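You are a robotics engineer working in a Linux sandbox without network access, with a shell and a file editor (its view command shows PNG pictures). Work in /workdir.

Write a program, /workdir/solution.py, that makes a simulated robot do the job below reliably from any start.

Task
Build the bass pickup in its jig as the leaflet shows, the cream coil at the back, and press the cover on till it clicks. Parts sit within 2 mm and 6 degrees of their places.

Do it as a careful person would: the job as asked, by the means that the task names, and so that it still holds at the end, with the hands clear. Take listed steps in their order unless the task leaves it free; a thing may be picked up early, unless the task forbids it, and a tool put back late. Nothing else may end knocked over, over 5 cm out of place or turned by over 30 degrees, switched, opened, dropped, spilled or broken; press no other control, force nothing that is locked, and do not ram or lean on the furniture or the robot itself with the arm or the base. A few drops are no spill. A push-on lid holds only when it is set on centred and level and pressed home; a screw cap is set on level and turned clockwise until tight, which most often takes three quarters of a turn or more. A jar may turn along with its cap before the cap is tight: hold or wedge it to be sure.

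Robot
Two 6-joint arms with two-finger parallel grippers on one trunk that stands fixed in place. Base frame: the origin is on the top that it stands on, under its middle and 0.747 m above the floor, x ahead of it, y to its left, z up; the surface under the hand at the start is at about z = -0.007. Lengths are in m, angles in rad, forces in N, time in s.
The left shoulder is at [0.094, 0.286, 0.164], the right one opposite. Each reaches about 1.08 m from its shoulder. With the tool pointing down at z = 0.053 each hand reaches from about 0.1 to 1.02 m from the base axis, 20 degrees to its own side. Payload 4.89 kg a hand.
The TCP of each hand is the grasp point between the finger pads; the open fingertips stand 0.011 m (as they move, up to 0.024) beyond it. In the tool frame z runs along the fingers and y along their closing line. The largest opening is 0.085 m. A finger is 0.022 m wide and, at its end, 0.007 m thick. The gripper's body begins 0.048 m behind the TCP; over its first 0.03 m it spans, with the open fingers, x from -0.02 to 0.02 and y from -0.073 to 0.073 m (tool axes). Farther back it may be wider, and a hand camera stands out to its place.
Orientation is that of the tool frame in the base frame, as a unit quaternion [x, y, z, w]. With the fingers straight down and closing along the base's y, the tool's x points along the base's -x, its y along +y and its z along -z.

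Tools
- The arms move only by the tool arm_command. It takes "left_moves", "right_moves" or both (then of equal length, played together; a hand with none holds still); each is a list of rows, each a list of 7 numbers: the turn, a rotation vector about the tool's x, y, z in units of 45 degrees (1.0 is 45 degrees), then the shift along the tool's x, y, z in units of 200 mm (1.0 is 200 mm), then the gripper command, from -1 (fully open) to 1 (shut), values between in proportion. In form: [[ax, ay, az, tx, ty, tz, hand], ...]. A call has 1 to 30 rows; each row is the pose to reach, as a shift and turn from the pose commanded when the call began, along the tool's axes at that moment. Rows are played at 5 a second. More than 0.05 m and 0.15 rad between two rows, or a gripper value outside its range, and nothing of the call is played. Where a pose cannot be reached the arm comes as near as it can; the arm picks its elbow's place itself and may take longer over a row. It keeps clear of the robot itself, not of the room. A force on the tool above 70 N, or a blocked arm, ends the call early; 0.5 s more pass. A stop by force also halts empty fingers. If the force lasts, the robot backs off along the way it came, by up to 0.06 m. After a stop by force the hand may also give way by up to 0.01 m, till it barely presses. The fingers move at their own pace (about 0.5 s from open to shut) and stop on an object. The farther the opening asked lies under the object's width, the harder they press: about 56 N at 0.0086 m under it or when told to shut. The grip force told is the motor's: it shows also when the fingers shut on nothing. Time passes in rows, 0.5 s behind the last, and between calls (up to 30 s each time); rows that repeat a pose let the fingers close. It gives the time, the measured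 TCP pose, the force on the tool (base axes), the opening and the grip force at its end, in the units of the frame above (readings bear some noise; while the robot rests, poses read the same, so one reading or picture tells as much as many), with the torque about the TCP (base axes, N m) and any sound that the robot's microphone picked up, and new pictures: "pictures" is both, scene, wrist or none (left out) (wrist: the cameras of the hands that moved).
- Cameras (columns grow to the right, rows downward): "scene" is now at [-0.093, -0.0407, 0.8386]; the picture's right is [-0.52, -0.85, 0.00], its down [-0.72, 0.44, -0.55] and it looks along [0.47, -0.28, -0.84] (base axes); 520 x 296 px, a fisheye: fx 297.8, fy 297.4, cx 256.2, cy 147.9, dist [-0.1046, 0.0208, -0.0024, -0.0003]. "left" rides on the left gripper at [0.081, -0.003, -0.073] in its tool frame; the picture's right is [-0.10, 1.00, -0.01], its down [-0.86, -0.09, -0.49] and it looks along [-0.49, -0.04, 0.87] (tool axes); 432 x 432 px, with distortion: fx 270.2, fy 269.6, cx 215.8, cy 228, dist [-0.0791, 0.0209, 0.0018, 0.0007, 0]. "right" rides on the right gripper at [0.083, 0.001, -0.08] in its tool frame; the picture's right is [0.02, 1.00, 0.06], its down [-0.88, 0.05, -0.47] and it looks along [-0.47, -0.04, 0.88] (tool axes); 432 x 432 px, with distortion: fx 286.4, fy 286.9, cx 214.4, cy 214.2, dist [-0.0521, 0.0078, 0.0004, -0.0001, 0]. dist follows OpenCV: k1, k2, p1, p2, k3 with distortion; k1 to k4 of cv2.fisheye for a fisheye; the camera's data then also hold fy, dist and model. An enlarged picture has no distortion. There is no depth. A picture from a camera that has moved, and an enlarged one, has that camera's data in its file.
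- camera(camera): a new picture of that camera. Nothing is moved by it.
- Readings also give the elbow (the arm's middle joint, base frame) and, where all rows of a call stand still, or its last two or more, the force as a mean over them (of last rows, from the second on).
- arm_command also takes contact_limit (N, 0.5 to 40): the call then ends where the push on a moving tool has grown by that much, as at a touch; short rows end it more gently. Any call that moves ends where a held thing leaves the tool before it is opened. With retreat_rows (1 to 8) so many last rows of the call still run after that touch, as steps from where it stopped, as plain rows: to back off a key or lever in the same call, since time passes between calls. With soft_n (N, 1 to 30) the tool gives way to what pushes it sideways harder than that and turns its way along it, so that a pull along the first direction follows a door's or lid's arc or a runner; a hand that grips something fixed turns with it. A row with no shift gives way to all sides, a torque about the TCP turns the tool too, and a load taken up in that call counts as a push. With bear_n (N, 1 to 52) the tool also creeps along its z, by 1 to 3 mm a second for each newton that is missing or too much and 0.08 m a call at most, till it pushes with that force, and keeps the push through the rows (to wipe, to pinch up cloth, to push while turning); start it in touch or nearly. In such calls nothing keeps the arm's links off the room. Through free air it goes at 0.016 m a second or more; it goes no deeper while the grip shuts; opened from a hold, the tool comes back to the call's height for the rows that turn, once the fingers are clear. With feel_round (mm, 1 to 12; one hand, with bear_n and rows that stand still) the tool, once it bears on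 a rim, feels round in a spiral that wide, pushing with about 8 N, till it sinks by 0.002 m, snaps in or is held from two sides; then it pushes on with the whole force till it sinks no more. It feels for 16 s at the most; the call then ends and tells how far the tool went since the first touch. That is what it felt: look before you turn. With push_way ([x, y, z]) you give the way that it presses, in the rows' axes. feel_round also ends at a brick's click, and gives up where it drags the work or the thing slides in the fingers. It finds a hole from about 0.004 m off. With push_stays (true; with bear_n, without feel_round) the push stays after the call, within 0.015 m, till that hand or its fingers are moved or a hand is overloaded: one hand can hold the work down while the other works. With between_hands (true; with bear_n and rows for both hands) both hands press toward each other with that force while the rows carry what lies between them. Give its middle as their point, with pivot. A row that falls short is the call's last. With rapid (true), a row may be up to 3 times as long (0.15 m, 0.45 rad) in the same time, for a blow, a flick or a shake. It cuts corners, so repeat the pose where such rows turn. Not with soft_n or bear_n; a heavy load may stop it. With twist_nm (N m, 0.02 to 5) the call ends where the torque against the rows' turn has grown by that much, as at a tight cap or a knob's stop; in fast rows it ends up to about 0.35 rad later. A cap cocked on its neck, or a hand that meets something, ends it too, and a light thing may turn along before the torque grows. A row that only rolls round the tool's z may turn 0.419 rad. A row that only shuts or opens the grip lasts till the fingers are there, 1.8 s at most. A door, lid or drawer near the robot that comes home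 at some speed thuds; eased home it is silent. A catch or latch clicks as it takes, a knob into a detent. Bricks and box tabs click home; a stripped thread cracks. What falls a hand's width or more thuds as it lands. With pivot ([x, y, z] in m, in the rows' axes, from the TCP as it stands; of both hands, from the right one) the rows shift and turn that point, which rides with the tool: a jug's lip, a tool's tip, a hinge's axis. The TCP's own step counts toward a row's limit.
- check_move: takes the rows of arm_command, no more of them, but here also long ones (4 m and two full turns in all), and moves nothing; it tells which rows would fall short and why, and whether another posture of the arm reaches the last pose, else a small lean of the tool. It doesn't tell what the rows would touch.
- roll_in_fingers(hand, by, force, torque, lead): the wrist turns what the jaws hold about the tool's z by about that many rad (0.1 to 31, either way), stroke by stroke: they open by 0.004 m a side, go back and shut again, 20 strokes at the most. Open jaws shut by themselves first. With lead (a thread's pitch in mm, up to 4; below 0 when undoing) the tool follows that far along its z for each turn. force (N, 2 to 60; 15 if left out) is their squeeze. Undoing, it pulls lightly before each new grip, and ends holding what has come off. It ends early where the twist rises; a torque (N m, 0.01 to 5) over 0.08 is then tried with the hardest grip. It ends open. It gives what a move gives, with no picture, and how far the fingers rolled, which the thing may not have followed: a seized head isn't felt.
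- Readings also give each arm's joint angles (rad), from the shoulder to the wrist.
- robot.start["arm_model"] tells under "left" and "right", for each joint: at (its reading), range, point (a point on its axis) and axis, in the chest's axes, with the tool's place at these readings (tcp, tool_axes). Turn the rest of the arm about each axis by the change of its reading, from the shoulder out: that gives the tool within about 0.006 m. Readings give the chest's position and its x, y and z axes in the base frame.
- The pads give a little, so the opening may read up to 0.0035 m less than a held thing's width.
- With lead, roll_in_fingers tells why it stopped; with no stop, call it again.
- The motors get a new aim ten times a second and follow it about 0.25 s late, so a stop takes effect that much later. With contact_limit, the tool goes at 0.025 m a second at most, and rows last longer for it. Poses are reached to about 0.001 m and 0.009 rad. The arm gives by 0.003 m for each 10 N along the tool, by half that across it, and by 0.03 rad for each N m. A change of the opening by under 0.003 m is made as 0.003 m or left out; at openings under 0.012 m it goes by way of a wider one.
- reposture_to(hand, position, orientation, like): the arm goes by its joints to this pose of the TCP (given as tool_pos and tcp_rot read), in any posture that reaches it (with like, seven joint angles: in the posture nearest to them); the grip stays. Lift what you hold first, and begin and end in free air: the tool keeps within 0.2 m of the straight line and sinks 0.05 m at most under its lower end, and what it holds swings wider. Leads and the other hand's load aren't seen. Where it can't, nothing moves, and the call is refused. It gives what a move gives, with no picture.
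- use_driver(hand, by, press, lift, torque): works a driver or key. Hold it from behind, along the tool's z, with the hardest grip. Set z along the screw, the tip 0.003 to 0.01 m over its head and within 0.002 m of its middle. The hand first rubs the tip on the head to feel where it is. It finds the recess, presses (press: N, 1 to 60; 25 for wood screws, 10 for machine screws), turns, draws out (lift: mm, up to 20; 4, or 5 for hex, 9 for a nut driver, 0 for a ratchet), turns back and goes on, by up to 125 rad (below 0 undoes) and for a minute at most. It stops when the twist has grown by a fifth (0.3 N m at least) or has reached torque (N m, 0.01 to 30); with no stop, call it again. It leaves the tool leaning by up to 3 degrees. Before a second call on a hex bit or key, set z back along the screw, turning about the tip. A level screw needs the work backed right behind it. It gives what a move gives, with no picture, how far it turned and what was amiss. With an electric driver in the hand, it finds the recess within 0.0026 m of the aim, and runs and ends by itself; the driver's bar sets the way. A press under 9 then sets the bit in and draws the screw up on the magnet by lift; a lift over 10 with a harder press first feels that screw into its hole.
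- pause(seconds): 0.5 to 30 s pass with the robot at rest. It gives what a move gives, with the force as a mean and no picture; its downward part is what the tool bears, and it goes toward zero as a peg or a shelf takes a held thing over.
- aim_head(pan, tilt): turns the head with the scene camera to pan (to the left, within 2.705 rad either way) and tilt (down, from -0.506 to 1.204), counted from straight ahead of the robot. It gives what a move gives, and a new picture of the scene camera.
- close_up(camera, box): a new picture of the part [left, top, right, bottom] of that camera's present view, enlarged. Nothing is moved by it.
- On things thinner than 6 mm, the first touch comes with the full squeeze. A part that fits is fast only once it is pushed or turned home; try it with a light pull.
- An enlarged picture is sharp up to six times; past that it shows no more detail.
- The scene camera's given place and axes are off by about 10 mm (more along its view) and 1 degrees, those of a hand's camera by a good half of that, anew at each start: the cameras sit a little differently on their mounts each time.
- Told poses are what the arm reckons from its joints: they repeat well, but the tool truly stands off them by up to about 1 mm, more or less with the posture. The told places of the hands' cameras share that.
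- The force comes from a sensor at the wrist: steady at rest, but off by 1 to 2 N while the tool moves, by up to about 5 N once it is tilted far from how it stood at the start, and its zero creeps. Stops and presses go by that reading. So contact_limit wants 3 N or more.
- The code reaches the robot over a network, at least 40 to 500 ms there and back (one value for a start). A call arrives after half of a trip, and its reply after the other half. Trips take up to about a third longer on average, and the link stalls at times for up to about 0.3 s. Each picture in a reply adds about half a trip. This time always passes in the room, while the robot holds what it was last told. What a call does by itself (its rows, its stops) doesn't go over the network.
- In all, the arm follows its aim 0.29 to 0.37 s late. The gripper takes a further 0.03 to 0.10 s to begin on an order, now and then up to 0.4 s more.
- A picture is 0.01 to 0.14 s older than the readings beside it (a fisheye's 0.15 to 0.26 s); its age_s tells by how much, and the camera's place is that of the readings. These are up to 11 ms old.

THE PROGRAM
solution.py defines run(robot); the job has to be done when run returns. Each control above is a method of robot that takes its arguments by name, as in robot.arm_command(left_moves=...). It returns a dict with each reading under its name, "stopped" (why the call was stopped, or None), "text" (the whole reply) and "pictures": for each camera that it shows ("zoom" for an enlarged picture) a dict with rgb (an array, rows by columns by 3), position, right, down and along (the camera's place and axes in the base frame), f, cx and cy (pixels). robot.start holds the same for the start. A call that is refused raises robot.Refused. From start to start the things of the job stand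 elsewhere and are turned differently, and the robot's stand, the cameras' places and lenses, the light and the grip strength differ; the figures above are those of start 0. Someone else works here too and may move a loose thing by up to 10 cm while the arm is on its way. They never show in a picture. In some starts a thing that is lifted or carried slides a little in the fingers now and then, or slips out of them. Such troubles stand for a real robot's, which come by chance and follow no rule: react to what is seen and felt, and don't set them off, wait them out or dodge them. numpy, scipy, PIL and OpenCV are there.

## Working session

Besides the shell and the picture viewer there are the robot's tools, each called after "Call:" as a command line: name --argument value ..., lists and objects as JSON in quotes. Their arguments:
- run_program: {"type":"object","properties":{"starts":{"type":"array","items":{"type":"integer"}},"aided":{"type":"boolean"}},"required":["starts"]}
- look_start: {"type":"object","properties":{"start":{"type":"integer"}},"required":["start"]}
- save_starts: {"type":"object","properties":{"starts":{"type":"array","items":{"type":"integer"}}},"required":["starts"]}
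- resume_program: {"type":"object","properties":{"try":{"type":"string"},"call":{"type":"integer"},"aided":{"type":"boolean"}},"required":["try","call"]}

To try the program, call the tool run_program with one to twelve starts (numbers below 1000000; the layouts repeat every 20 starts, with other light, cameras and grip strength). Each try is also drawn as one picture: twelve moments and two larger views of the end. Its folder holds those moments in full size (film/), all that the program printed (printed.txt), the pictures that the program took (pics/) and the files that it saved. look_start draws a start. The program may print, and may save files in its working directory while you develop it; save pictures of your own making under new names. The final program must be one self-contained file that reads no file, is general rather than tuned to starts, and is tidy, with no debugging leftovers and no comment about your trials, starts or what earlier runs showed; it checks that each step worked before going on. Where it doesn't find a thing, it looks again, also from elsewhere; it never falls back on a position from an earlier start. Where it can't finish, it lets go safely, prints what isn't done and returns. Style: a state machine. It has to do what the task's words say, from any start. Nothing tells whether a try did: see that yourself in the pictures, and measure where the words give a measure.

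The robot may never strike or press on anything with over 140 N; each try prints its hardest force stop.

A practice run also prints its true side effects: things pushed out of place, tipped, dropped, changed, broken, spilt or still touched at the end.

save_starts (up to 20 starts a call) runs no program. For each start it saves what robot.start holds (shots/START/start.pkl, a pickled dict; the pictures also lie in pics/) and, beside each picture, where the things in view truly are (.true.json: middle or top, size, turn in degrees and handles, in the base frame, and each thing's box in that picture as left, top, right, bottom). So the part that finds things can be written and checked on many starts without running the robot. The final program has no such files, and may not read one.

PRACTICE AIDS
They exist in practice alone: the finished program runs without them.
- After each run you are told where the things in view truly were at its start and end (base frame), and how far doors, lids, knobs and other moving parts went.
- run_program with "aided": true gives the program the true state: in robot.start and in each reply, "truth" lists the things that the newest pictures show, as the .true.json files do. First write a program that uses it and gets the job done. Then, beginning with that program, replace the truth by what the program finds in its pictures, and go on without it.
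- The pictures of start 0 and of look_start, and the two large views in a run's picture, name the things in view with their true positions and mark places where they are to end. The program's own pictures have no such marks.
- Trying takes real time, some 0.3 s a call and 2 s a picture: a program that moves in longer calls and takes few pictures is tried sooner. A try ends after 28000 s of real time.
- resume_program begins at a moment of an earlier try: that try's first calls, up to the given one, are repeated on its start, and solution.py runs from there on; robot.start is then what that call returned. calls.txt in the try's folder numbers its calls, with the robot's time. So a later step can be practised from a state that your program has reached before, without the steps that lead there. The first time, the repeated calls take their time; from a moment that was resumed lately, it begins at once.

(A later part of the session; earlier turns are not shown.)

Call:
run_program --starts '[210,211,212,213,214,215,216,217,218,219]'

```text
start 210: the program ran to its end; ended at 656 s after 413 calls; force stops 0; side effects: none; picture: runs/036_start210/film.png
truly, at the start (base frame, m): bar magnet middle [0.167, 0.235, 0.014], turned -96.0 degrees; cream coil middle [0.152, 0.17, 0.011], turned -11.0 degrees; black coil middle [0.302, 0.166, 0.011], turned 170.0 degrees; pickup cover middle [0.364, 0.001, 0.016], turned -135.0 degrees; pickup leaflet middle [0.534, 0.012, 0.125], turned -96.0 degrees; pickup kit board middle [0.258, 0.041, 0.006], turned -96.0 degrees; pickup base plate middle [0.215, 0.046, 0.023], turned -96.0 degrees
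truly, at the end (base frame, m): cream coil middle [0.227, 0.044, 0.032], turned 84.0 degrees; black coil middle [0.204, 0.047, 0.032], turned -96.0 degrees; pole piece middle [0.205, 0.056, 0.03], turned 29.0 degrees; pole piece middle [0.228, 0.053, 0.03], turned -63.0 degrees; pole piece middle [0.207, 0.074, 0.03], turned 150.0 degrees; pole piece middle [0.203, 0.038, 0.03], turned 54.0 degrees; pole piece middle [0.224, 0.017, 0.03], turned -42.0 degrees; pole piece middle [0.226, 0.035, 0.03], turned 52.0 degrees; pole piece middle [0.201, 0.019, 0.03], turned -16.0 degrees; pole piece middle [0.23, 0.071, 0.03], turned 97.0 degrees; pickup cover middle [0.215, 0.045, 0.03], turned 84.0 degrees; pickup base plate middle [0.215, 0.045, 0.023], turned -96.0 degrees; pickup kit board middle [0.258, 0.041, 0.006], turned -96.0 degrees; pickup leaflet middle [0.534, 0.012, 0.125], turned -96.0 degrees
The pickup is built and its cover has clicked home.

start 211: the program ran to its end; ended at 457 s after 355 calls; force stops 0; side effects: none; picture: runs/036_start211/film.png
truly, at the start (base frame, m): bar magnet middle [0.241, 0.242, 0.02], turned 98.0 degrees; cream coil middle [0.274, 0.146, 0.016], turned 17.0 degrees; black coil middle [0.362, 0.245, 0.016], turned -86.0 degrees; pole piece middle [0.423, 0.163, 0.021], turned 113.0 degrees; pole piece middle [0.475, 0.122, 0.021], turned 23.0 degrees; pole piece middle [0.514, -0.007, 0.021], turned 62.0 degrees; pole piece middle [0.444, -0.055, 0.021], turned 73.0 degrees; pickup cover middle [0.432, 0.094, 0.021], turned 95.0 degrees; blue band t-shirt middle [0.72, 0.474, 0.039], its own corners (two of the hem, then the upper outer ends) [[0.702, 0.585, -0.001], [0.744, 0.459, -0.002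], [0.59, 0.557, -0.002], [0.777, 0.55, -0.002]], the middle of its top edge [0.699, 0.346, 0.0], 13% lying open; pickup leaflet middle [0.638, 0.076, 0.129], turned -86.0 degrees; pickup kit board middle [0.361, 0.055, 0.011], turned -86.0 degrees; pickup base plate middle [0.317, 0.052, 0.029], turned -86.0 degrees; folded band t-shirt middle [0.991, 0.545, 0.026], turned -174.0 degrees; folded band t-shirt middle [0.984, 0.538, 0.006], turned -177.0 degrees
truly, at the end (base frame, m): cream coil middle [0.329, 0.053, 0.038], turned 95.0 degrees; black coil middle [0.305, 0.051, 0.038], turned -86.0 degrees; pole piece middle [0.327, 0.081, 0.036], turned -137.0 degrees; pole piece middle [0.328, 0.063, 0.036], turned 118.0 degrees; pole piece middle [0.306, 0.042, 0.036], turned -74.0 degrees; pole piece middle [0.308, 0.023, 0.036], turned 179.0 degrees; pole piece middle [0.304, 0.061, 0.036], turned 117.0 degrees; pole piece middle [0.303, 0.079, 0.036], turned 127.0 degrees; pole piece middle [0.33, 0.043, 0.036], turned 136.0 degrees; pole piece middle [0.331, 0.025, 0.036], turned -61.0 degrees; pickup cover middle [0.317, 0.052, 0.036], turned 95.0 degrees; pickup base plate middle [0.317, 0.052, 0.029], turned -86.0 degrees; pickup kit board middle [0.361, 0.055, 0.011], turned -86.0 degrees; pickup leaflet middle [0.638, 0.076, 0.129], turned -86.0 degrees
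The pickup is built and its cover has clicked home.

start 212: the program ran to its end; ended at 632 s after 425 calls; force stops 0; side effects: none; picture: runs/036_start212/film.png
truly, at the start (base frame, m): bar magnet middle [0.244, 0.113, 0.019], turned -83.0 degrees; cream coil middle [0.307, 0.12, 0.016], turned -83.0 degrees; black coil middle [0.317, 0.055, 0.016], turned -170.0 degrees; pole piece middle [0.487, -0.199, 0.021], turned 7.0 degrees; pole piece middle [0.438, -0.123, 0.021], turned 148.0 degrees; pickup cover middle [0.414, -0.055, 0.021], turned 107.0 degrees; pickup leaflet middle [0.656, 0.001, 0.13], turned -85.0 degrees; pickup kit board middle [0.376, -0.055, 0.011], turned -83.0 degrees; pickup base plate middle [0.333, -0.061, 0.028], turned -83.0 degrees
truly, at the end (base frame, m): cream coil middle [0.346, -0.059, 0.037], turned -83.0 degrees; black coil middle [0.322, -0.062, 0.037], turned -83.0 degrees; pole piece middle [0.346, -0.068, 0.035], turned 130.0 degrees; pole piece middle [0.321, -0.053, 0.035], turned -28.0 degrees; pole piece middle [0.319, -0.035, 0.035], turned 108.0 degrees; pole piece middle [0.344, -0.051, 0.035], turned -140.0 degrees; pole piece middle [0.349, -0.087, 0.035], turned 40.0 degrees; pole piece middle [0.323, -0.071, 0.035], turned -64.0 degrees; pole piece middle [0.342, -0.032, 0.035], turned -35.0 degrees; pole piece middle [0.325, -0.09, 0.035], turned -94.0 degrees; pickup cover middle [0.334, -0.061, 0.035], turned 97.0 degrees; pickup base plate middle [0.334, -0.061, 0.028], turned -83.0 degrees; pickup kit board middle [0.376, -0.056, 0.011], turned -83.0 degrees; pickup leaflet middle [0.656, 0.001, 0.13], turned -85.0 degrees
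The pickup is built and its cover has clicked home.

start 213: the program ran to its end; ended at 480 s after 363 calls; force stops 0; side effects: none; picture: runs/036_start213/film.png
truly, at the start (base frame, m): bar magnet middle [0.219, 0.228, 0.017], turned -96.0 degrees; cream coil middle [0.282, 0.222, 0.014], turned -96.0 degrees; black coil middle [0.307, 0.147, 0.014], turned -2.0 degrees; pole piece middle [0.475, 0.085, 0.019], turned 135.0 degrees; pole piece middle [0.388, -0.133, 0.019], turned -161.0 degrees; pickup cover middle [0.367, -0.029, 0.019], turned 144.0 degrees; pickup leaflet middle [0.602, 0.027, 0.128], turned -99.0 degrees; pickup kit board middle [0.312, 0.034, 0.009], turned -96.0 degrees; blue band t-shirt middle [0.738, 0.383, 0.037], its own corners (two of the hem, then the upper outer ends) [[0.74, 0.496, -0.003], [0.759, 0.364, -0.004], [0.625, 0.488, -0.003], [0.808, 0.449, -0.004]], the middle of its top edge [0.695, 0.261, -0.002], 13% lying open; pickup base plate middle [0.268, 0.038, 0.027], turned -96.0 degrees
truly, at the end (base frame, m): cream coil middle [0.281, 0.037, 0.035], turned -96.0 degrees; black coil middle [0.258, 0.039, 0.035], turned 84.0 degrees; pole piece middle [0.261, 0.067, 0.033], turned -152.0 degrees; pole piece middle [0.28, 0.028, 0.033], turned 94.0 degrees; pole piece middle [0.259, 0.049, 0.033], turned -173.0 degrees; pole piece middle [0.278, 0.01, 0.033], turned -107.0 degrees; pole piece middle [0.284, 0.065, 0.033], turned -41.0 degrees; pole piece middle [0.282, 0.047, 0.033], turned 141.0 degrees; pole piece middle [0.256, 0.03, 0.033], turned -180.0 degrees; pole piece middle [0.255, 0.012, 0.033], turned 30.0 degrees; pickup cover middle [0.269, 0.039, 0.033], turned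 -96.0 degrees; pickup base plate middle [0.269, 0.039, 0.026], turned -96.0 degrees; pickup kit board middle [0.312, 0.034, 0.009], turned -96.0 degrees; pickup leaflet middle [0.602, 0.027, 0.128], turned -99.0 degrees
The pickup is built and its cover has clicked home.

start 214: the program ran to its end; ended at 621 s after 361 calls; force stops 0; side effects: none; picture: runs/036_start214/film.png
truly, at the start (base frame, m): bar magnet middle [0.241, 0.182, 0.016], turned -89.0 degrees; cream coil middle [0.304, 0.183, 0.013], turned -89.0 degrees; black coil middle [0.399, 0.098, 0.013], turned -107.0 degrees; pole piece middle [0.36, -0.129, 0.018], turned 64.0 degrees; pole piece middle [0.372, -0.342, 0.007], turned 31.0 degrees; pole piece middle [0.323, -0.343, 0.007], turned 131.0 degrees; pole piece middle [0.389, -0.153, 0.018], turned 149.0 degrees; pickup cover middle [0.417, -0.005, 0.018], turned -166.0 degrees; pickup leaflet middle [0.634, 0.007, 0.127], turned -89.0 degrees; pickup kit board middle [0.356, 0.001, 0.008], turned -89.0 degrees; pickup base plate middle [0.313, 0.0, 0.025], turned -89.0 degrees
truly, at the end (base frame, m): cream coil middle [0.325, 0.001, 0.034], turned -89.0 degrees; black coil middle [0.302, 0.0, 0.034], turned -89.0 degrees; pole piece middle [0.324, 0.028, 0.032], turned -32.0 degrees; pole piece middle [0.302, -0.009, 0.032], turned 124.0 degrees; pole piece middle [0.303, -0.027, 0.032], turned -10.0 degrees; pole piece middle [0.326, -0.008, 0.032], turned 141.0 degrees; pole piece middle [0.326, -0.026, 0.032], turned -99.0 degrees; pole piece middle [0.325, 0.01, 0.032], turned -142.0 degrees; pole piece middle [0.302, 0.028, 0.032], turned -122.0 degrees; pole piece middle [0.302, 0.01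, 0.032], turned -139.0 degrees; pickup cover middle [0.313, 0.001, 0.032], turned -89.0 degrees; pickup base plate middle [0.313, 0.001, 0.025], turned -89.0 degrees; pickup kit board middle [0.356, 0.001, 0.008], turned -89.0 degrees; pickup leaflet middle [0.634, 0.007, 0.127], turned -89.0 degrees
The pickup is built and its cover has clicked home.

start 215: the program ran to its end; ended at 716 s after 472 calls; force stops 0; side effects: none; picture: runs/036_start215/film.png
truly, at the start (base frame, m): bar magnet middle [0.203, 0.225, 0.018], turned -91.0 degrees; cream coil middle [0.268, 0.224, 0.014], turned -91.0 degrees; black coil middle [0.332, 0.223, 0.014], turned -91.0 degrees; pole piece middle [0.433, 0.149, 0.02], turned -106.0 degrees; pickup cover middle [0.419, 0.032, 0.02], turned -25.0 degrees; blue band t-shirt middle [0.711, 0.417, 0.037], its own corners (two of the hem, then the upper outer ends) [[0.704, 0.529, -0.003], [0.733, 0.4, -0.004], [0.589, 0.512, -0.003], [0.774, 0.488, -0.004]], the middle of its top edge [0.677, 0.292, -0.002], 13% lying open; pickup leaflet middle [0.592, 0.029, 0.128], turned -91.0 degrees
truly, at the end (base frame, m): cream coil middle [0.282, 0.036, 0.036], turned -92.0 degrees; black coil middle [0.258, 0.036, 0.036], turned -91.0 degrees; pole piece middle [0.283, 0.064, 0.034], turned -59.0 degrees; pole piece middle [0.282, 0.045, 0.034], turned 31.0 degrees; pole piece middle [0.257, 0.026, 0.034], turned -32.0 degrees; pole piece middle [0.257, 0.008, 0.034], turned -126.0 degrees; pole piece middle [0.281, 0.026, 0.034], turned -35.0 degrees; pole piece middle [0.258, 0.045, 0.034], turned 78.0 degrees; pole piece middle [0.281, 0.008, 0.034], turned 97.0 degrees; pole piece middle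 [0.259, 0.064, 0.034], turned -41.0 degrees; pickup cover middle [0.27, 0.035, 0.034], turned 89.0 degrees; pickup base plate middle [0.27, 0.035, 0.027], turned -91.0 degrees; pickup kit board middle [0.314, 0.034, 0.009], turned -91.0 degrees; pickup leaflet middle [0.592, 0.029, 0.128], turned -91.0 degrees
The pickup is built and its cover has clicked home.

start 216: the program ran to its end; ended at 491 s after 355 calls; force stops 0; side effects: none; picture: runs/036_start216/film.png
truly, at the start (base frame, m): bar magnet middle [0.227, 0.262, 0.013], turned -86.0 degrees; cream coil middle [0.251, 0.178, 0.009], turned 179.0 degrees; black coil middle [0.354, 0.27, 0.009], turned -86.0 degrees; pole piece middle [0.352, 0.21, 0.015], turned 177.0 degrees; pole piece middle [0.448, -0.003, 0.015], turned -103.0 degrees; pickup cover middle [0.476, 0.053, 0.015], turned -69.0 degrees; pickup leaflet middle [0.628, 0.102, 0.123], turned -86.0 degrees; pickup kit board middle [0.351, 0.084, 0.004], turned -86.0 degrees; blue band t-shirt middle [0.715, 0.499, 0.032], its own corners (two of the hem, then the upper outer ends) [[0.698, 0.61, -0.008], [0.738, 0.484, -0.008], [0.585, 0.584, -0.008], [0.772, 0.575, -0.008]], the middle of its top edge [0.692, 0.371, -0.006], 13% lying open; pickup base plate middle [0.307, 0.081, 0.022], turned -86.0 degrees
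truly, at the end (base frame, m): cream coil middle [0.319, 0.083, 0.031], turned -86.0 degrees; black coil middle [0.296, 0.081, 0.031], turned -86.0 degrees; pole piece middle [0.317, 0.111, 0.029], turned -144.0 degrees; pole piece middle [0.296, 0.091, 0.029], turned -74.0 degrees; pole piece middle [0.318, 0.093, 0.029], turned -138.0 degrees; pole piece middle [0.295, 0.109, 0.029], turned -36.0 degrees; pole piece middle [0.297, 0.071, 0.029], turned 173.0 degrees; pole piece middle [0.298, 0.053, 0.029], turned 62.0 degrees; pole piece middle [0.321, 0.055, 0.029], turned 121.0 degrees; pole piece middle [0.32, 0.074, 0.029], turned 104.0 degrees; pickup cover middle [0.308, 0.082, 0.029], turned -86.0 degrees; pickup base plate middle [0.308, 0.082, 0.022], turned -86.0 degrees; pickup kit board middle [0.351, 0.084, 0.004], turned -86.0 degrees; pickup leaflet middle [0.628, 0.102, 0.123], turned -86.0 degrees
The pickup is built and its cover has clicked home.

start 217: the program ran to its end; ended at 640 s after 456 calls; force stops 0; side effects: none; picture: runs/036_start217/film.png
truly, at the start (base frame, m): bar magnet middle [0.164, 0.178, 0.019], turned 89.0 degrees; cream coil middle [0.118, 0.179, 0.015], turned 81.0 degrees; black coil middle [0.277, 0.169, 0.015], turned -97.0 degrees; pickup cover middle [0.357, -0.001, 0.021], turned 122.0 degrees; pickup leaflet middle [0.534, -0.003, 0.13], turned -99.0 degrees; blue band t-shirt middle [0.673, 0.331, 0.039], its own corners (two of the hem, then the upper outer ends) [[0.677, 0.444, -0.001], [0.694, 0.312, -0.002], [0.561, 0.438, -0.002], [0.744, 0.396, -0.002]], the middle of its top edge [0.628, 0.21, 0.0], 13% lying open; pickup kit board middle [0.242, -0.012, 0.01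], turned -97.0 degrees; pickup base plate middle [0.198, -0.007, 0.028], turned -97.0 degrees
truly, at the end (base frame, m): cream coil middle [0.211, -0.009, 0.037], turned 83.0 degrees; black coil middle [0.188, -0.006, 0.037], turned -97.0 degrees; pole piece middle [0.189, 0.003, 0.035], turned -99.0 degrees; pole piece middle [0.191, 0.022, 0.035], turned -89.0 degrees; pole piece middle [0.184, -0.033, 0.035], turned -177.0 degrees; pole piece middle [0.186, -0.015, 0.035], turned -134.0 degrees; pole piece middle [0.208, -0.036, 0.035], turned -44.0 degrees; pole piece middle [0.21, -0.018, 0.035], turned -114.0 degrees; pole piece middle [0.214, 0.019, 0.035], turned -37.0 degrees; pole piece middle [0.212, 0.0, 0.035], turned -67.0 degrees; pickup cover middle [0.199, -0.007, 0.035], turned 83.0 degrees; pickup base plate middle [0.199, -0.007, 0.028], turned -97.0 degrees; pickup kit board middle [0.242, -0.012, 0.01], turned -97.0 degrees; pickup leaflet middle [0.534, -0.003, 0.13], turned -99.0 degrees
The pickup is built and its cover has clicked home.

start 218: the program ran to its end; ended at 618 s after 411 calls; force stops 0; side effects: none; picture: runs/036_start218/film.png
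truly, at the start (base frame, m): bar magnet middle [0.198, 0.121, 0.012], turned 91.0 degrees; cream coil middle [0.246, 0.06, 0.008], turned -74.0 degrees; black coil middle [0.319, 0.125, 0.008], turned -88.0 degrees; pole piece middle [0.442, -0.213, 0.014], turned 125.0 degrees; pickup cover middle [0.383, -0.091, 0.013], turned 159.0 degrees; blue band t-shirt middle [0.687, 0.352, 0.032], its own corners (two of the hem, then the upper outer ends) [[0.674, 0.463, -0.008], [0.711, 0.336, -0.008], [0.561, 0.44, -0.008], [0.747, 0.426, -0.008]], the middle of its top edge [0.661, 0.225, -0.006], 13% lying open; pickup leaflet middle [0.586, -0.035, 0.123], turned -89.0 degrees
truly, at the end (base frame, m): cream coil middle [0.281, -0.053, 0.029], turned -88.0 degrees; black coil middle [0.259, -0.054, 0.029], turned -88.0 degrees; pole piece middle [0.259, -0.063, 0.027], turned 22.0 degrees; pole piece middle [0.282, -0.08, 0.027], turned 14.0 degrees; pole piece middle [0.258, -0.028, 0.027], turned -35.0 degrees; pole piece middle [0.28, -0.027, 0.027], turned -164.0 degrees; pole piece middle [0.281, -0.044, 0.027], turned 17.0 degrees; pole piece middle [0.26, -0.081, 0.027], turned -168.0 degrees; pole piece middle [0.281, -0.062, 0.027], turned 147.0 degrees; pole piece middle [0.258, -0.045, 0.027], turned -79.0 degrees; pickup cover middle [0.27, -0.054, 0.027], turned 92.0 degrees; pickup base plate middle [0.27, -0.054, 0.021], turned -88.0 degrees; pickup kit board middle [0.311, -0.052, 0.004], turned -88.0 degrees; pickup leaflet middle [0.586, -0.035, 0.123], turned -89.0 degrees
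The pickup is built and its cover has clicked home.

start 219: the program ran to its end; ended at 642 s after 453 calls; force stops 0; side effects: none; picture: runs/036_start219/film.png
truly, at the start (base frame, m): bar magnet middle [0.179, 0.25, 0.022], turned 90.0 degrees; cream coil middle [0.141, 0.214, 0.018], turned 91.0 degrees; black coil middle [0.234, 0.178, 0.018], turned -123.0 degrees; pole piece middle [0.448, -0.048, 0.024], turned -58.0 degrees; pickup cover middle [0.362, 0.116, 0.024], turned -174.0 degrees; pickup leaflet middle [0.583, 0.105, 0.132], turned -91.0 degrees; pickup kit board middle [0.298, 0.063, 0.013], turned -88.0 degrees; pickup base plate middle [0.254, 0.061, 0.031], turned -88.0 degrees; blue band t-shirt middle [0.674, 0.466, 0.041], its own corners (two of the hem, then the upper outer ends) [[0.661, 0.578, 0.001], [0.697, 0.45, 0.001], [0.547, 0.555, 0.001], [0.734, 0.54, 0.001]], the middle of its top edge [0.647, 0.34, 0.003], 13% lying open
truly, at the end (base frame, m): cream coil middle [0.266, 0.062, 0.04], turned 92.0 degrees; black coil middle [0.243, 0.061, 0.04], turned -88.0 degrees; pole piece middle [0.266, 0.071, 0.038], turned -77.0 degrees; pole piece middle [0.265, 0.089, 0.038], turned -148.0 degrees; pole piece middle [0.243, 0.07, 0.038], turned -10.0 degrees; pole piece middle [0.243, 0.051, 0.038], turned -43.0 degrees; pole piece middle [0.267, 0.034, 0.038], turned -99.0 degrees; pole piece middle [0.242, 0.089, 0.038], turned 14.0 degrees; pole piece middle [0.267, 0.052, 0.038], turned 14.0 degrees; pole piece middle [0.244, 0.033, 0.038], turned -101.0 degrees; pickup cover middle [0.255, 0.062, 0.038], turned -88.0 degrees; pickup base plate middle [0.255, 0.062, 0.031], turned -88.0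 degrees; pickup kit board middle [0.298, 0.063, 0.013], turned -88.0 degrees; pickup leaflet middle [0.583, 0.105, 0.132], turned -91.0 degrees
The black coil has slipped out of the fingers; looking for it.
The pickup is built and its cover has clicked home.
```

```bash
cd /workdir; cmp solution.py /tmp/solution_final_036.py && echo "solution.py is the tested final build"; ls runs/036_start219 runs/036_start219/film; for s in 210 211 212 213 214 215 216 217 218 219; do echo "== $s: $(cat runs/036_start$s/printed.txt | tr '\n' '|')"; done; tail -22 runs/036_start219/calls.txt | cut -c1-220; grep -il "thud\|click" runs/036_start*/calls.txt
```

```text
solution.py is the tested final build
runs/036_start219:
calls.txt
film
film.png
pics
printed.txt
solution.py

runs/036_start219/film:
00_0s.png
01_26s.png
02_61s.png
03_86s.png
04_120s.png
05_150s.png
06_224s.png
07_278s.png
08_351s.png
09_435s.png
10_567s.png
11_642s.png
== 210: The pickup is built and its cover has clicked home.|
== 211: The pickup is built and its cover has clicked home.|
== 212: The pickup is built and its cover has clicked home.|
== 213: The pickup is built and its cover has clicked home.|
== 214: The pickup is built and its cover has clicked home.|
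== 215: The pickup is built and its cover has clicked home.|
== 216: The pickup is built and its cover has clicked home.|
== 217: The pickup is built and its cover has clicked home.|
== 218: The pickup is built and its cover has clicked home.|
== 219: The black coil has slipped out of the fingers; looking for it.|The pickup is built and its cover has clicked home.|
432 607.5 s close_up
433 608.2 s close_up
434 609.4 s arm_command
435 610.5 s arm_command
436 611.5 s arm_command
437 614.9 s arm_command
438 616.5 s arm_command
439 617.9 s arm_command
440 618.9 s arm_command
441 619.8 s arm_command
442 621.4 s arm_command
443 621.6 s close_up
444 621.9 s close_up
445 624.0 s arm_command
446 625.0 s arm_command
447 628.7 s arm_command
448 632.0 s arm_command
449 633.7 s arm_command
450 635.5 s arm_command
451 636.9 s arm_command
452 637.9 s arm_command
453 642.0 s arm_command
```

View /workdir/runs/036_start219/film.png

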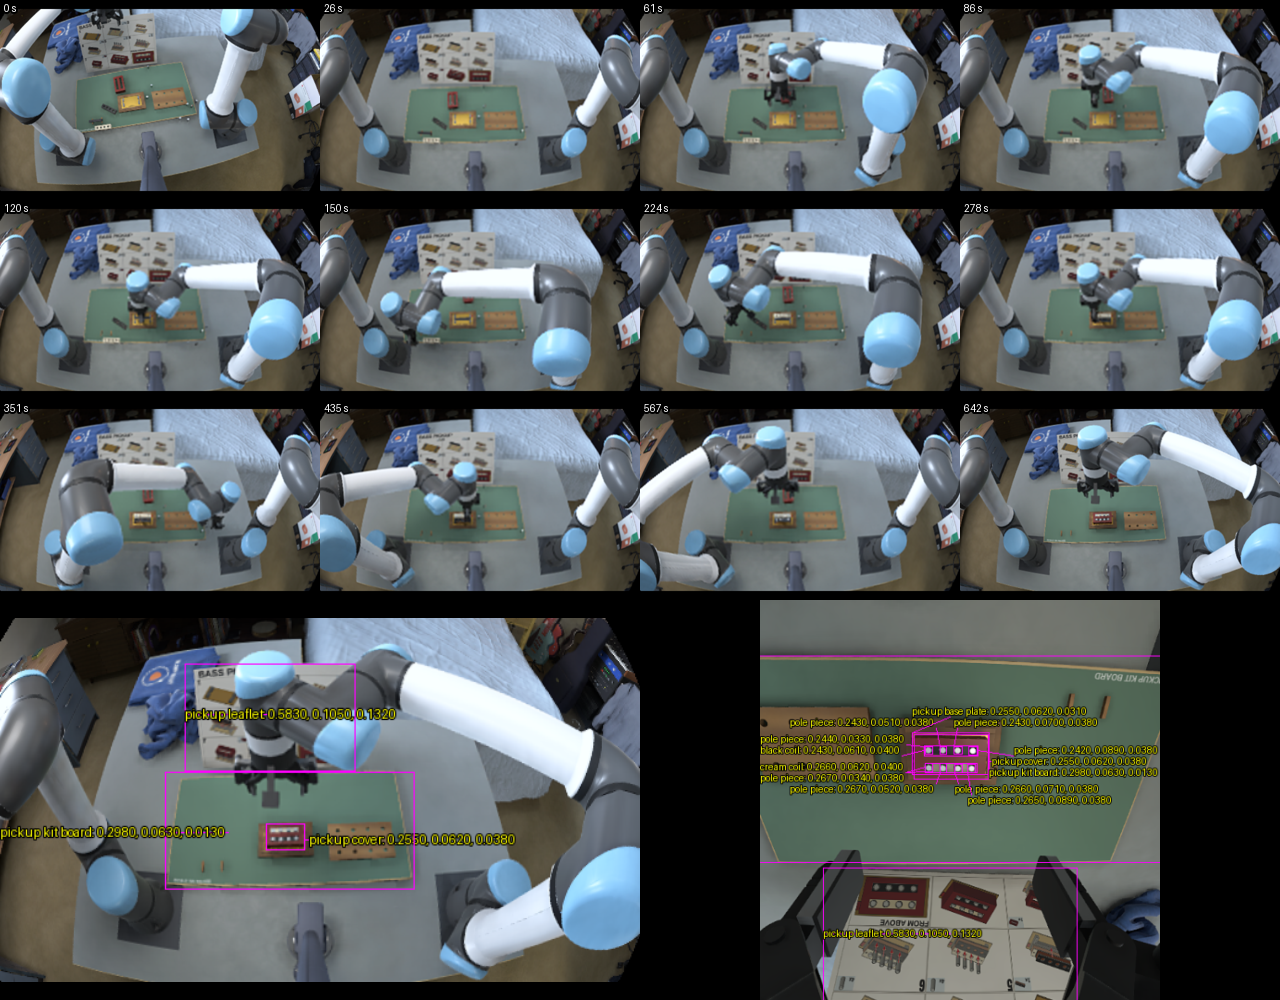

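```bash
cd /workdir; ls runs/036_start211/pics | head -50 | tr '\n' ' '; echo; for s in 210 211 212 213 214 215 216 217 218 219; do echo "$s pics $(ls runs/036_start$s/pics/*.png | wc -l) aim_head at calls: $(grep aim_head runs/036_start$s/calls.txt | awk '{print $1}' | tr '\n' ' ')"; done; f=$(ls runs/036_start211/pics/*.json | sed -n 30p); echo $f; cat $f; echo; sed -n 40,85p runs/036_start211/calls.txt | awk '{printf "%s:%s ", $1, $4}'
```

```text
000_left.json 000_left.png 000_right.json 000_right.png 000_scene.json 000_scene.png 009_scene.json 009_scene.png 010_zoom.json 010_zoom.png 011_zoom.json 011_zoom.png 012_zoom.json 012_zoom.png 013_zoom.json 013_zoom.png 014_zoom.json 014_zoom.png 015_zoom.json 015_zoom.png 021_zoom.json 021_zoom.png 023_zoom.json 023_zoom.png 026_zoom.json 026_zoom.png 029_zoom.json 029_zoom.png 031_zoom.json 031_zoom.png 034_zoom.json 034_zoom.png 036_zoom.json 036_zoom.png 039_zoom.json 039_zoom.png 042_zoom.json 042_zoom.png 044_zoom.json 044_zoom.png 047_zoom.json 047_zoom.png 049_zoom.json 049_zoom.png 052_zoom.json 052_zoom.png 054_zoom.json 054_zoom.png 059_zoom.json 059_zoom.png 
210 pics 120 aim_head at calls: 7 88 
211 pics 97 aim_head at calls: 7 
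212 pics 114 aim_head at calls: 7 
213 pics 97 aim_head at calls: 7 
214 pics 97 aim_head at calls: 7 
215 pics 134 aim_head at calls: 7 114 
216 pics 97 aim_head at calls: 7 
217 pics 111 aim_head at calls: 7 
218 pics 111 aim_head at calls: 7 
219 pics 123 aim_head at calls: 7 410 
runs/036_start211/pics/095_zoom.json
{"position": [0.3271, -0.0273, 0.1568], "right": [-0.9995, -0.0138, -0.0298], "down": [-0.0251, 0.9058, 0.423], "along": [0.0212, 0.4235, -0.9057], "f": 541.8, "cx": 172.5, "cy": 141.6, "age_s": 0.043}
40:arm_command 41:close_up 42:arm_command 43:close_up 44:check_move 45:check_move 46:arm_command 47:close_up 48:check_move 49:arm_command 50:close_up 51:arm_command 52:arm_command 53:arm_command 54:arm_command 55:arm_command 56:close_up 57:close_up 58:arm_command 59:arm_command 60:arm_command 61:arm_command 62:arm_command 63:arm_command 64:arm_command 65:arm_command 66:arm_command 67:arm_command 68:arm_command 69:arm_command 70:arm_command 71:arm_command 72:arm_command 73:arm_command 74:arm_command 75:arm_command 76:arm_command 77:close_up 78:close_up 79:check_move 80:check_move 81:arm_command 82:close_up 83:check_move 84:arm_command 85:close_up 
```

```bash
cd /workdir; cat > /tmp/mont.py <<'EOF'
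import glob, json, os, cv2, numpy as np
plates={210:(.215,.045,.023),211:(.317,.052,.029),212:(.334,-.061,.028),213:(.269,.039,.026),214:(.313,.001,.025),215:(.27,.035,.027),216:(.308,.082,.022),217:(.199,-.007,.028),218:(.27,-.054,.021),219:(.255,.062,.031)}
tiles=[[],[]]
for s,p in plates.items():
    d=f'runs/036_start{s}'
    calls=[l.split()[3] for l in open(d+'/calls.txt') if l[0].isdigit()]
    ups=[i for i,c in enumerate(calls) if c=='close_up']
    pics=sorted(glob.glob(d+'/pics/*_zoom.png'))
    assert len(ups)==len(pics),(s,len(ups),len(pics))
    pairs=[k for k in range(7,len(ups)) if ups[k]-ups[k-1]==1]
    for row,k in zip(tiles,(pairs[1],pairs[-1])):
        im=cv2.resize(cv2.imread(pics[k]),(300,300))
        cv2.putText(im,f'{s} call {ups[k]+1}',(4,18),0,.6,(0,255,255),2)
        row.append(im)
rows=[np.hstack(r[i:i+5]) for r in tiles for i in (0,5)]
cv2.imwrite('/tmp/check_036.png',np.vstack(rows))
EOF
python /tmp/mont.py
```

```text
(no output)
```

View /tmp/check_036.png

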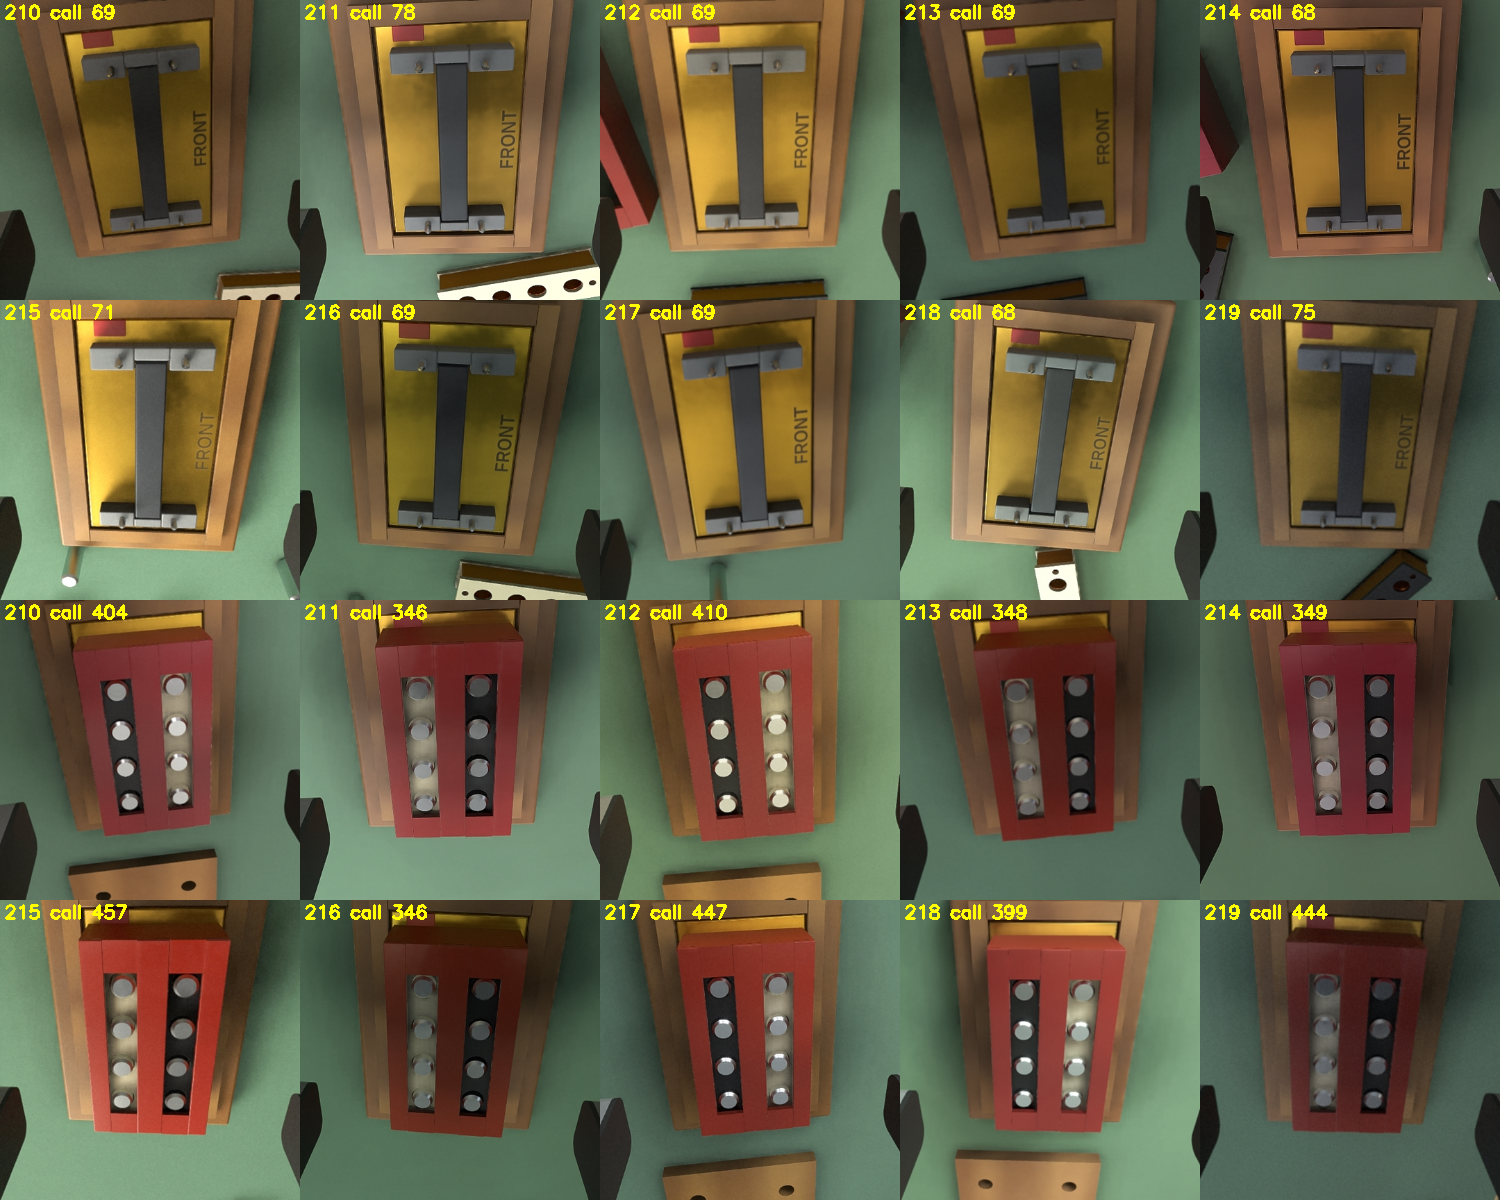

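```bash
cd /workdir; cmp solution.py runs/036_start219/solution.py && echo "solution.py is the file that was run"; cat > /tmp/mont2.py <<'EOF'
import glob, cv2, numpy as np
def load(s):
    d=f'runs/036_start{s}'
    calls=[l.split()[3] for l in open(d+'/calls.txt') if l[0].isdigit()]
    ups=[i+1 for i,c in enumerate(calls) if c=='close_up']
    return list(zip(ups,sorted(glob.glob(d+'/pics/*_zoom.png'))))
def row(s,items):
    out=[]
    for n,f in items:
        im=cv2.resize(cv2.imread(f),(230,230)); cv2.putText(im,f'{s} call {n}',(4,16),0,.5,(0,255,255),2); out.append(im)
    return np.hstack(out)
rows=[]
for s,c in ((210,88),(215,114),(219,410)):
    p=load(s)
    rows.append(row(s,[x for x in p if x[0]<c][-4:]+[x for x in p if x[0]>c+6][:3]))
p=[x for x in load(219) if x[0]>100]
rows+= [row(219,p[:7]),row(219,p[7:14])]
cv2.imwrite('/tmp/check_036b.png',np.vstack(rows))
for s in range(210,220):
    u=[n for n,_ in load(s)]
    pairs=[u[k] for k in range(7,len(u)) if u[k]-u[k-1]==1]
    print(s,'calls between measuring the held magnet and checking its seat:',pairs[1]-pairs[0]-2)
EOF
python /tmp/mont2.py
```

```text
solution.py is the file that was run
210 calls between measuring the held magnet and checking its seat: 9
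211 calls between measuring the held magnet and checking its seat: 19
212 calls between measuring the held magnet and checking its seat: 9
213 calls between measuring the held magnet and checking its seat: 9
214 calls between measuring the held magnet and checking its seat: 9
215 calls between measuring the held magnet and checking its seat: 12
216 calls between measuring the held magnet and checking its seat: 9
217 calls between measuring the held magnet and checking its seat: 9
218 calls between measuring the held magnet and checking its seat: 9
219 calls between measuring the held magnet and checking its seat: 15
```

View /tmp/check_036b.png

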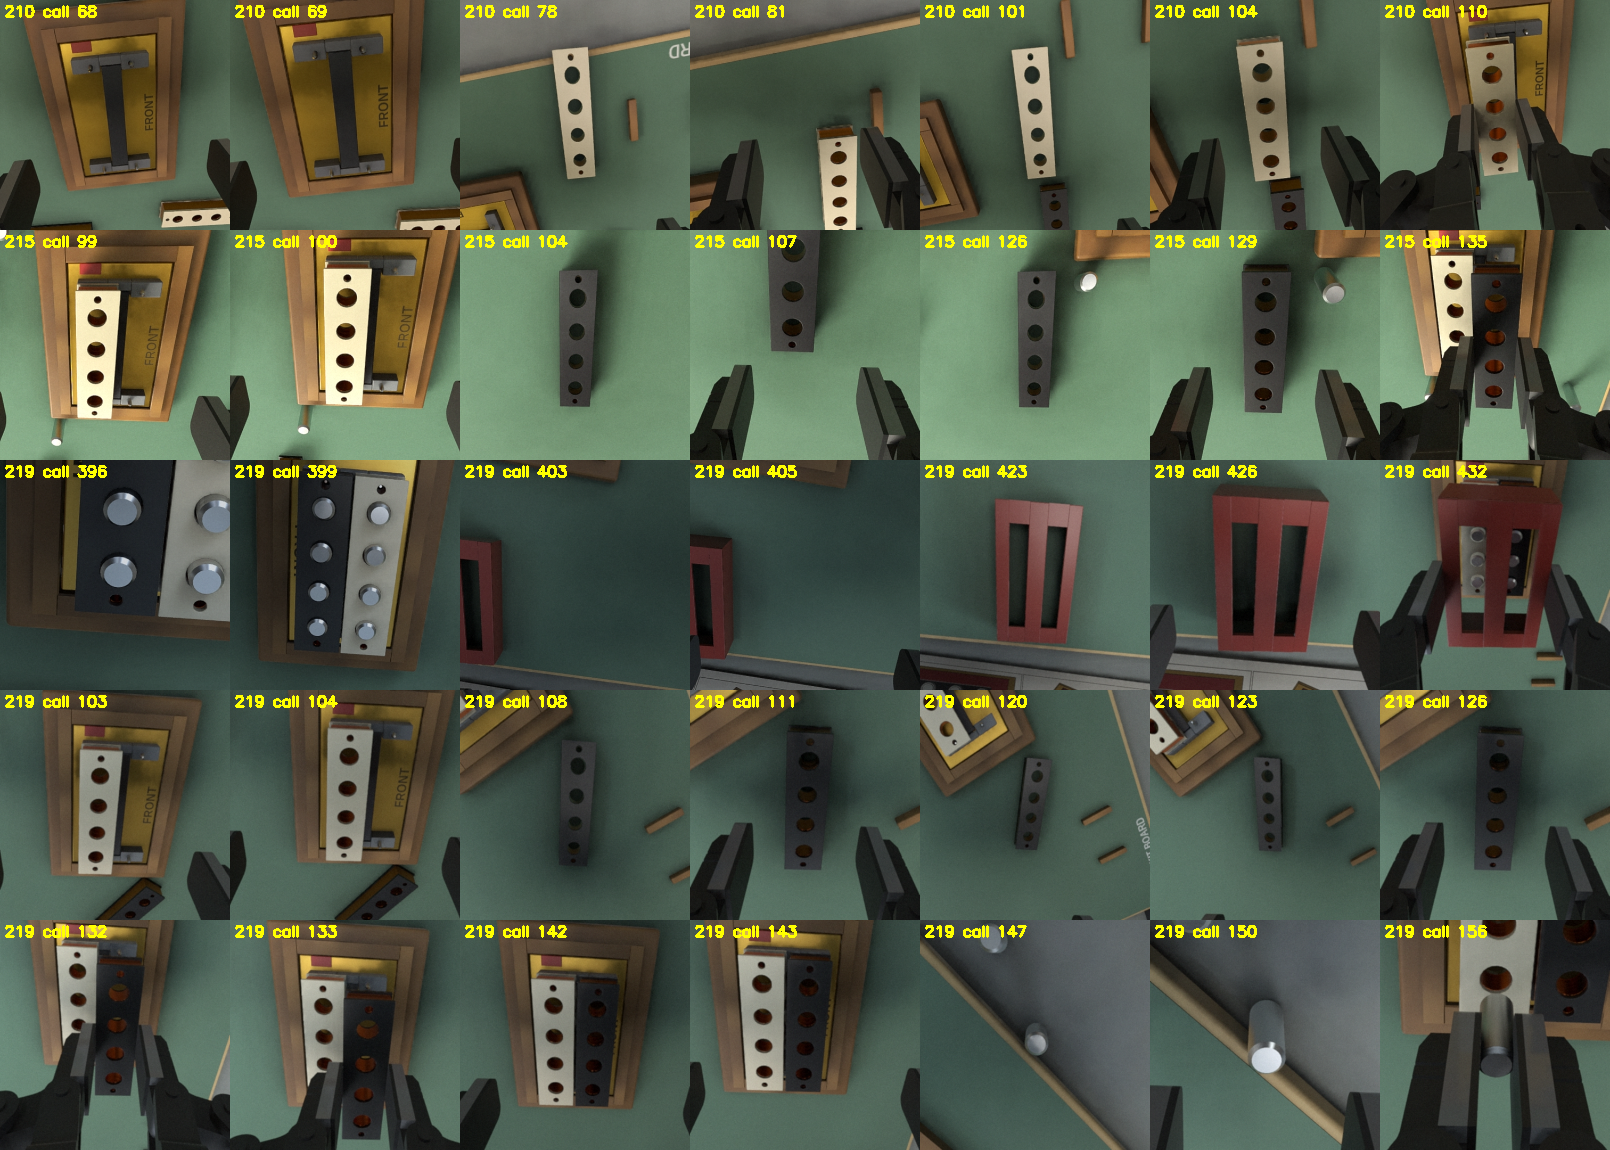

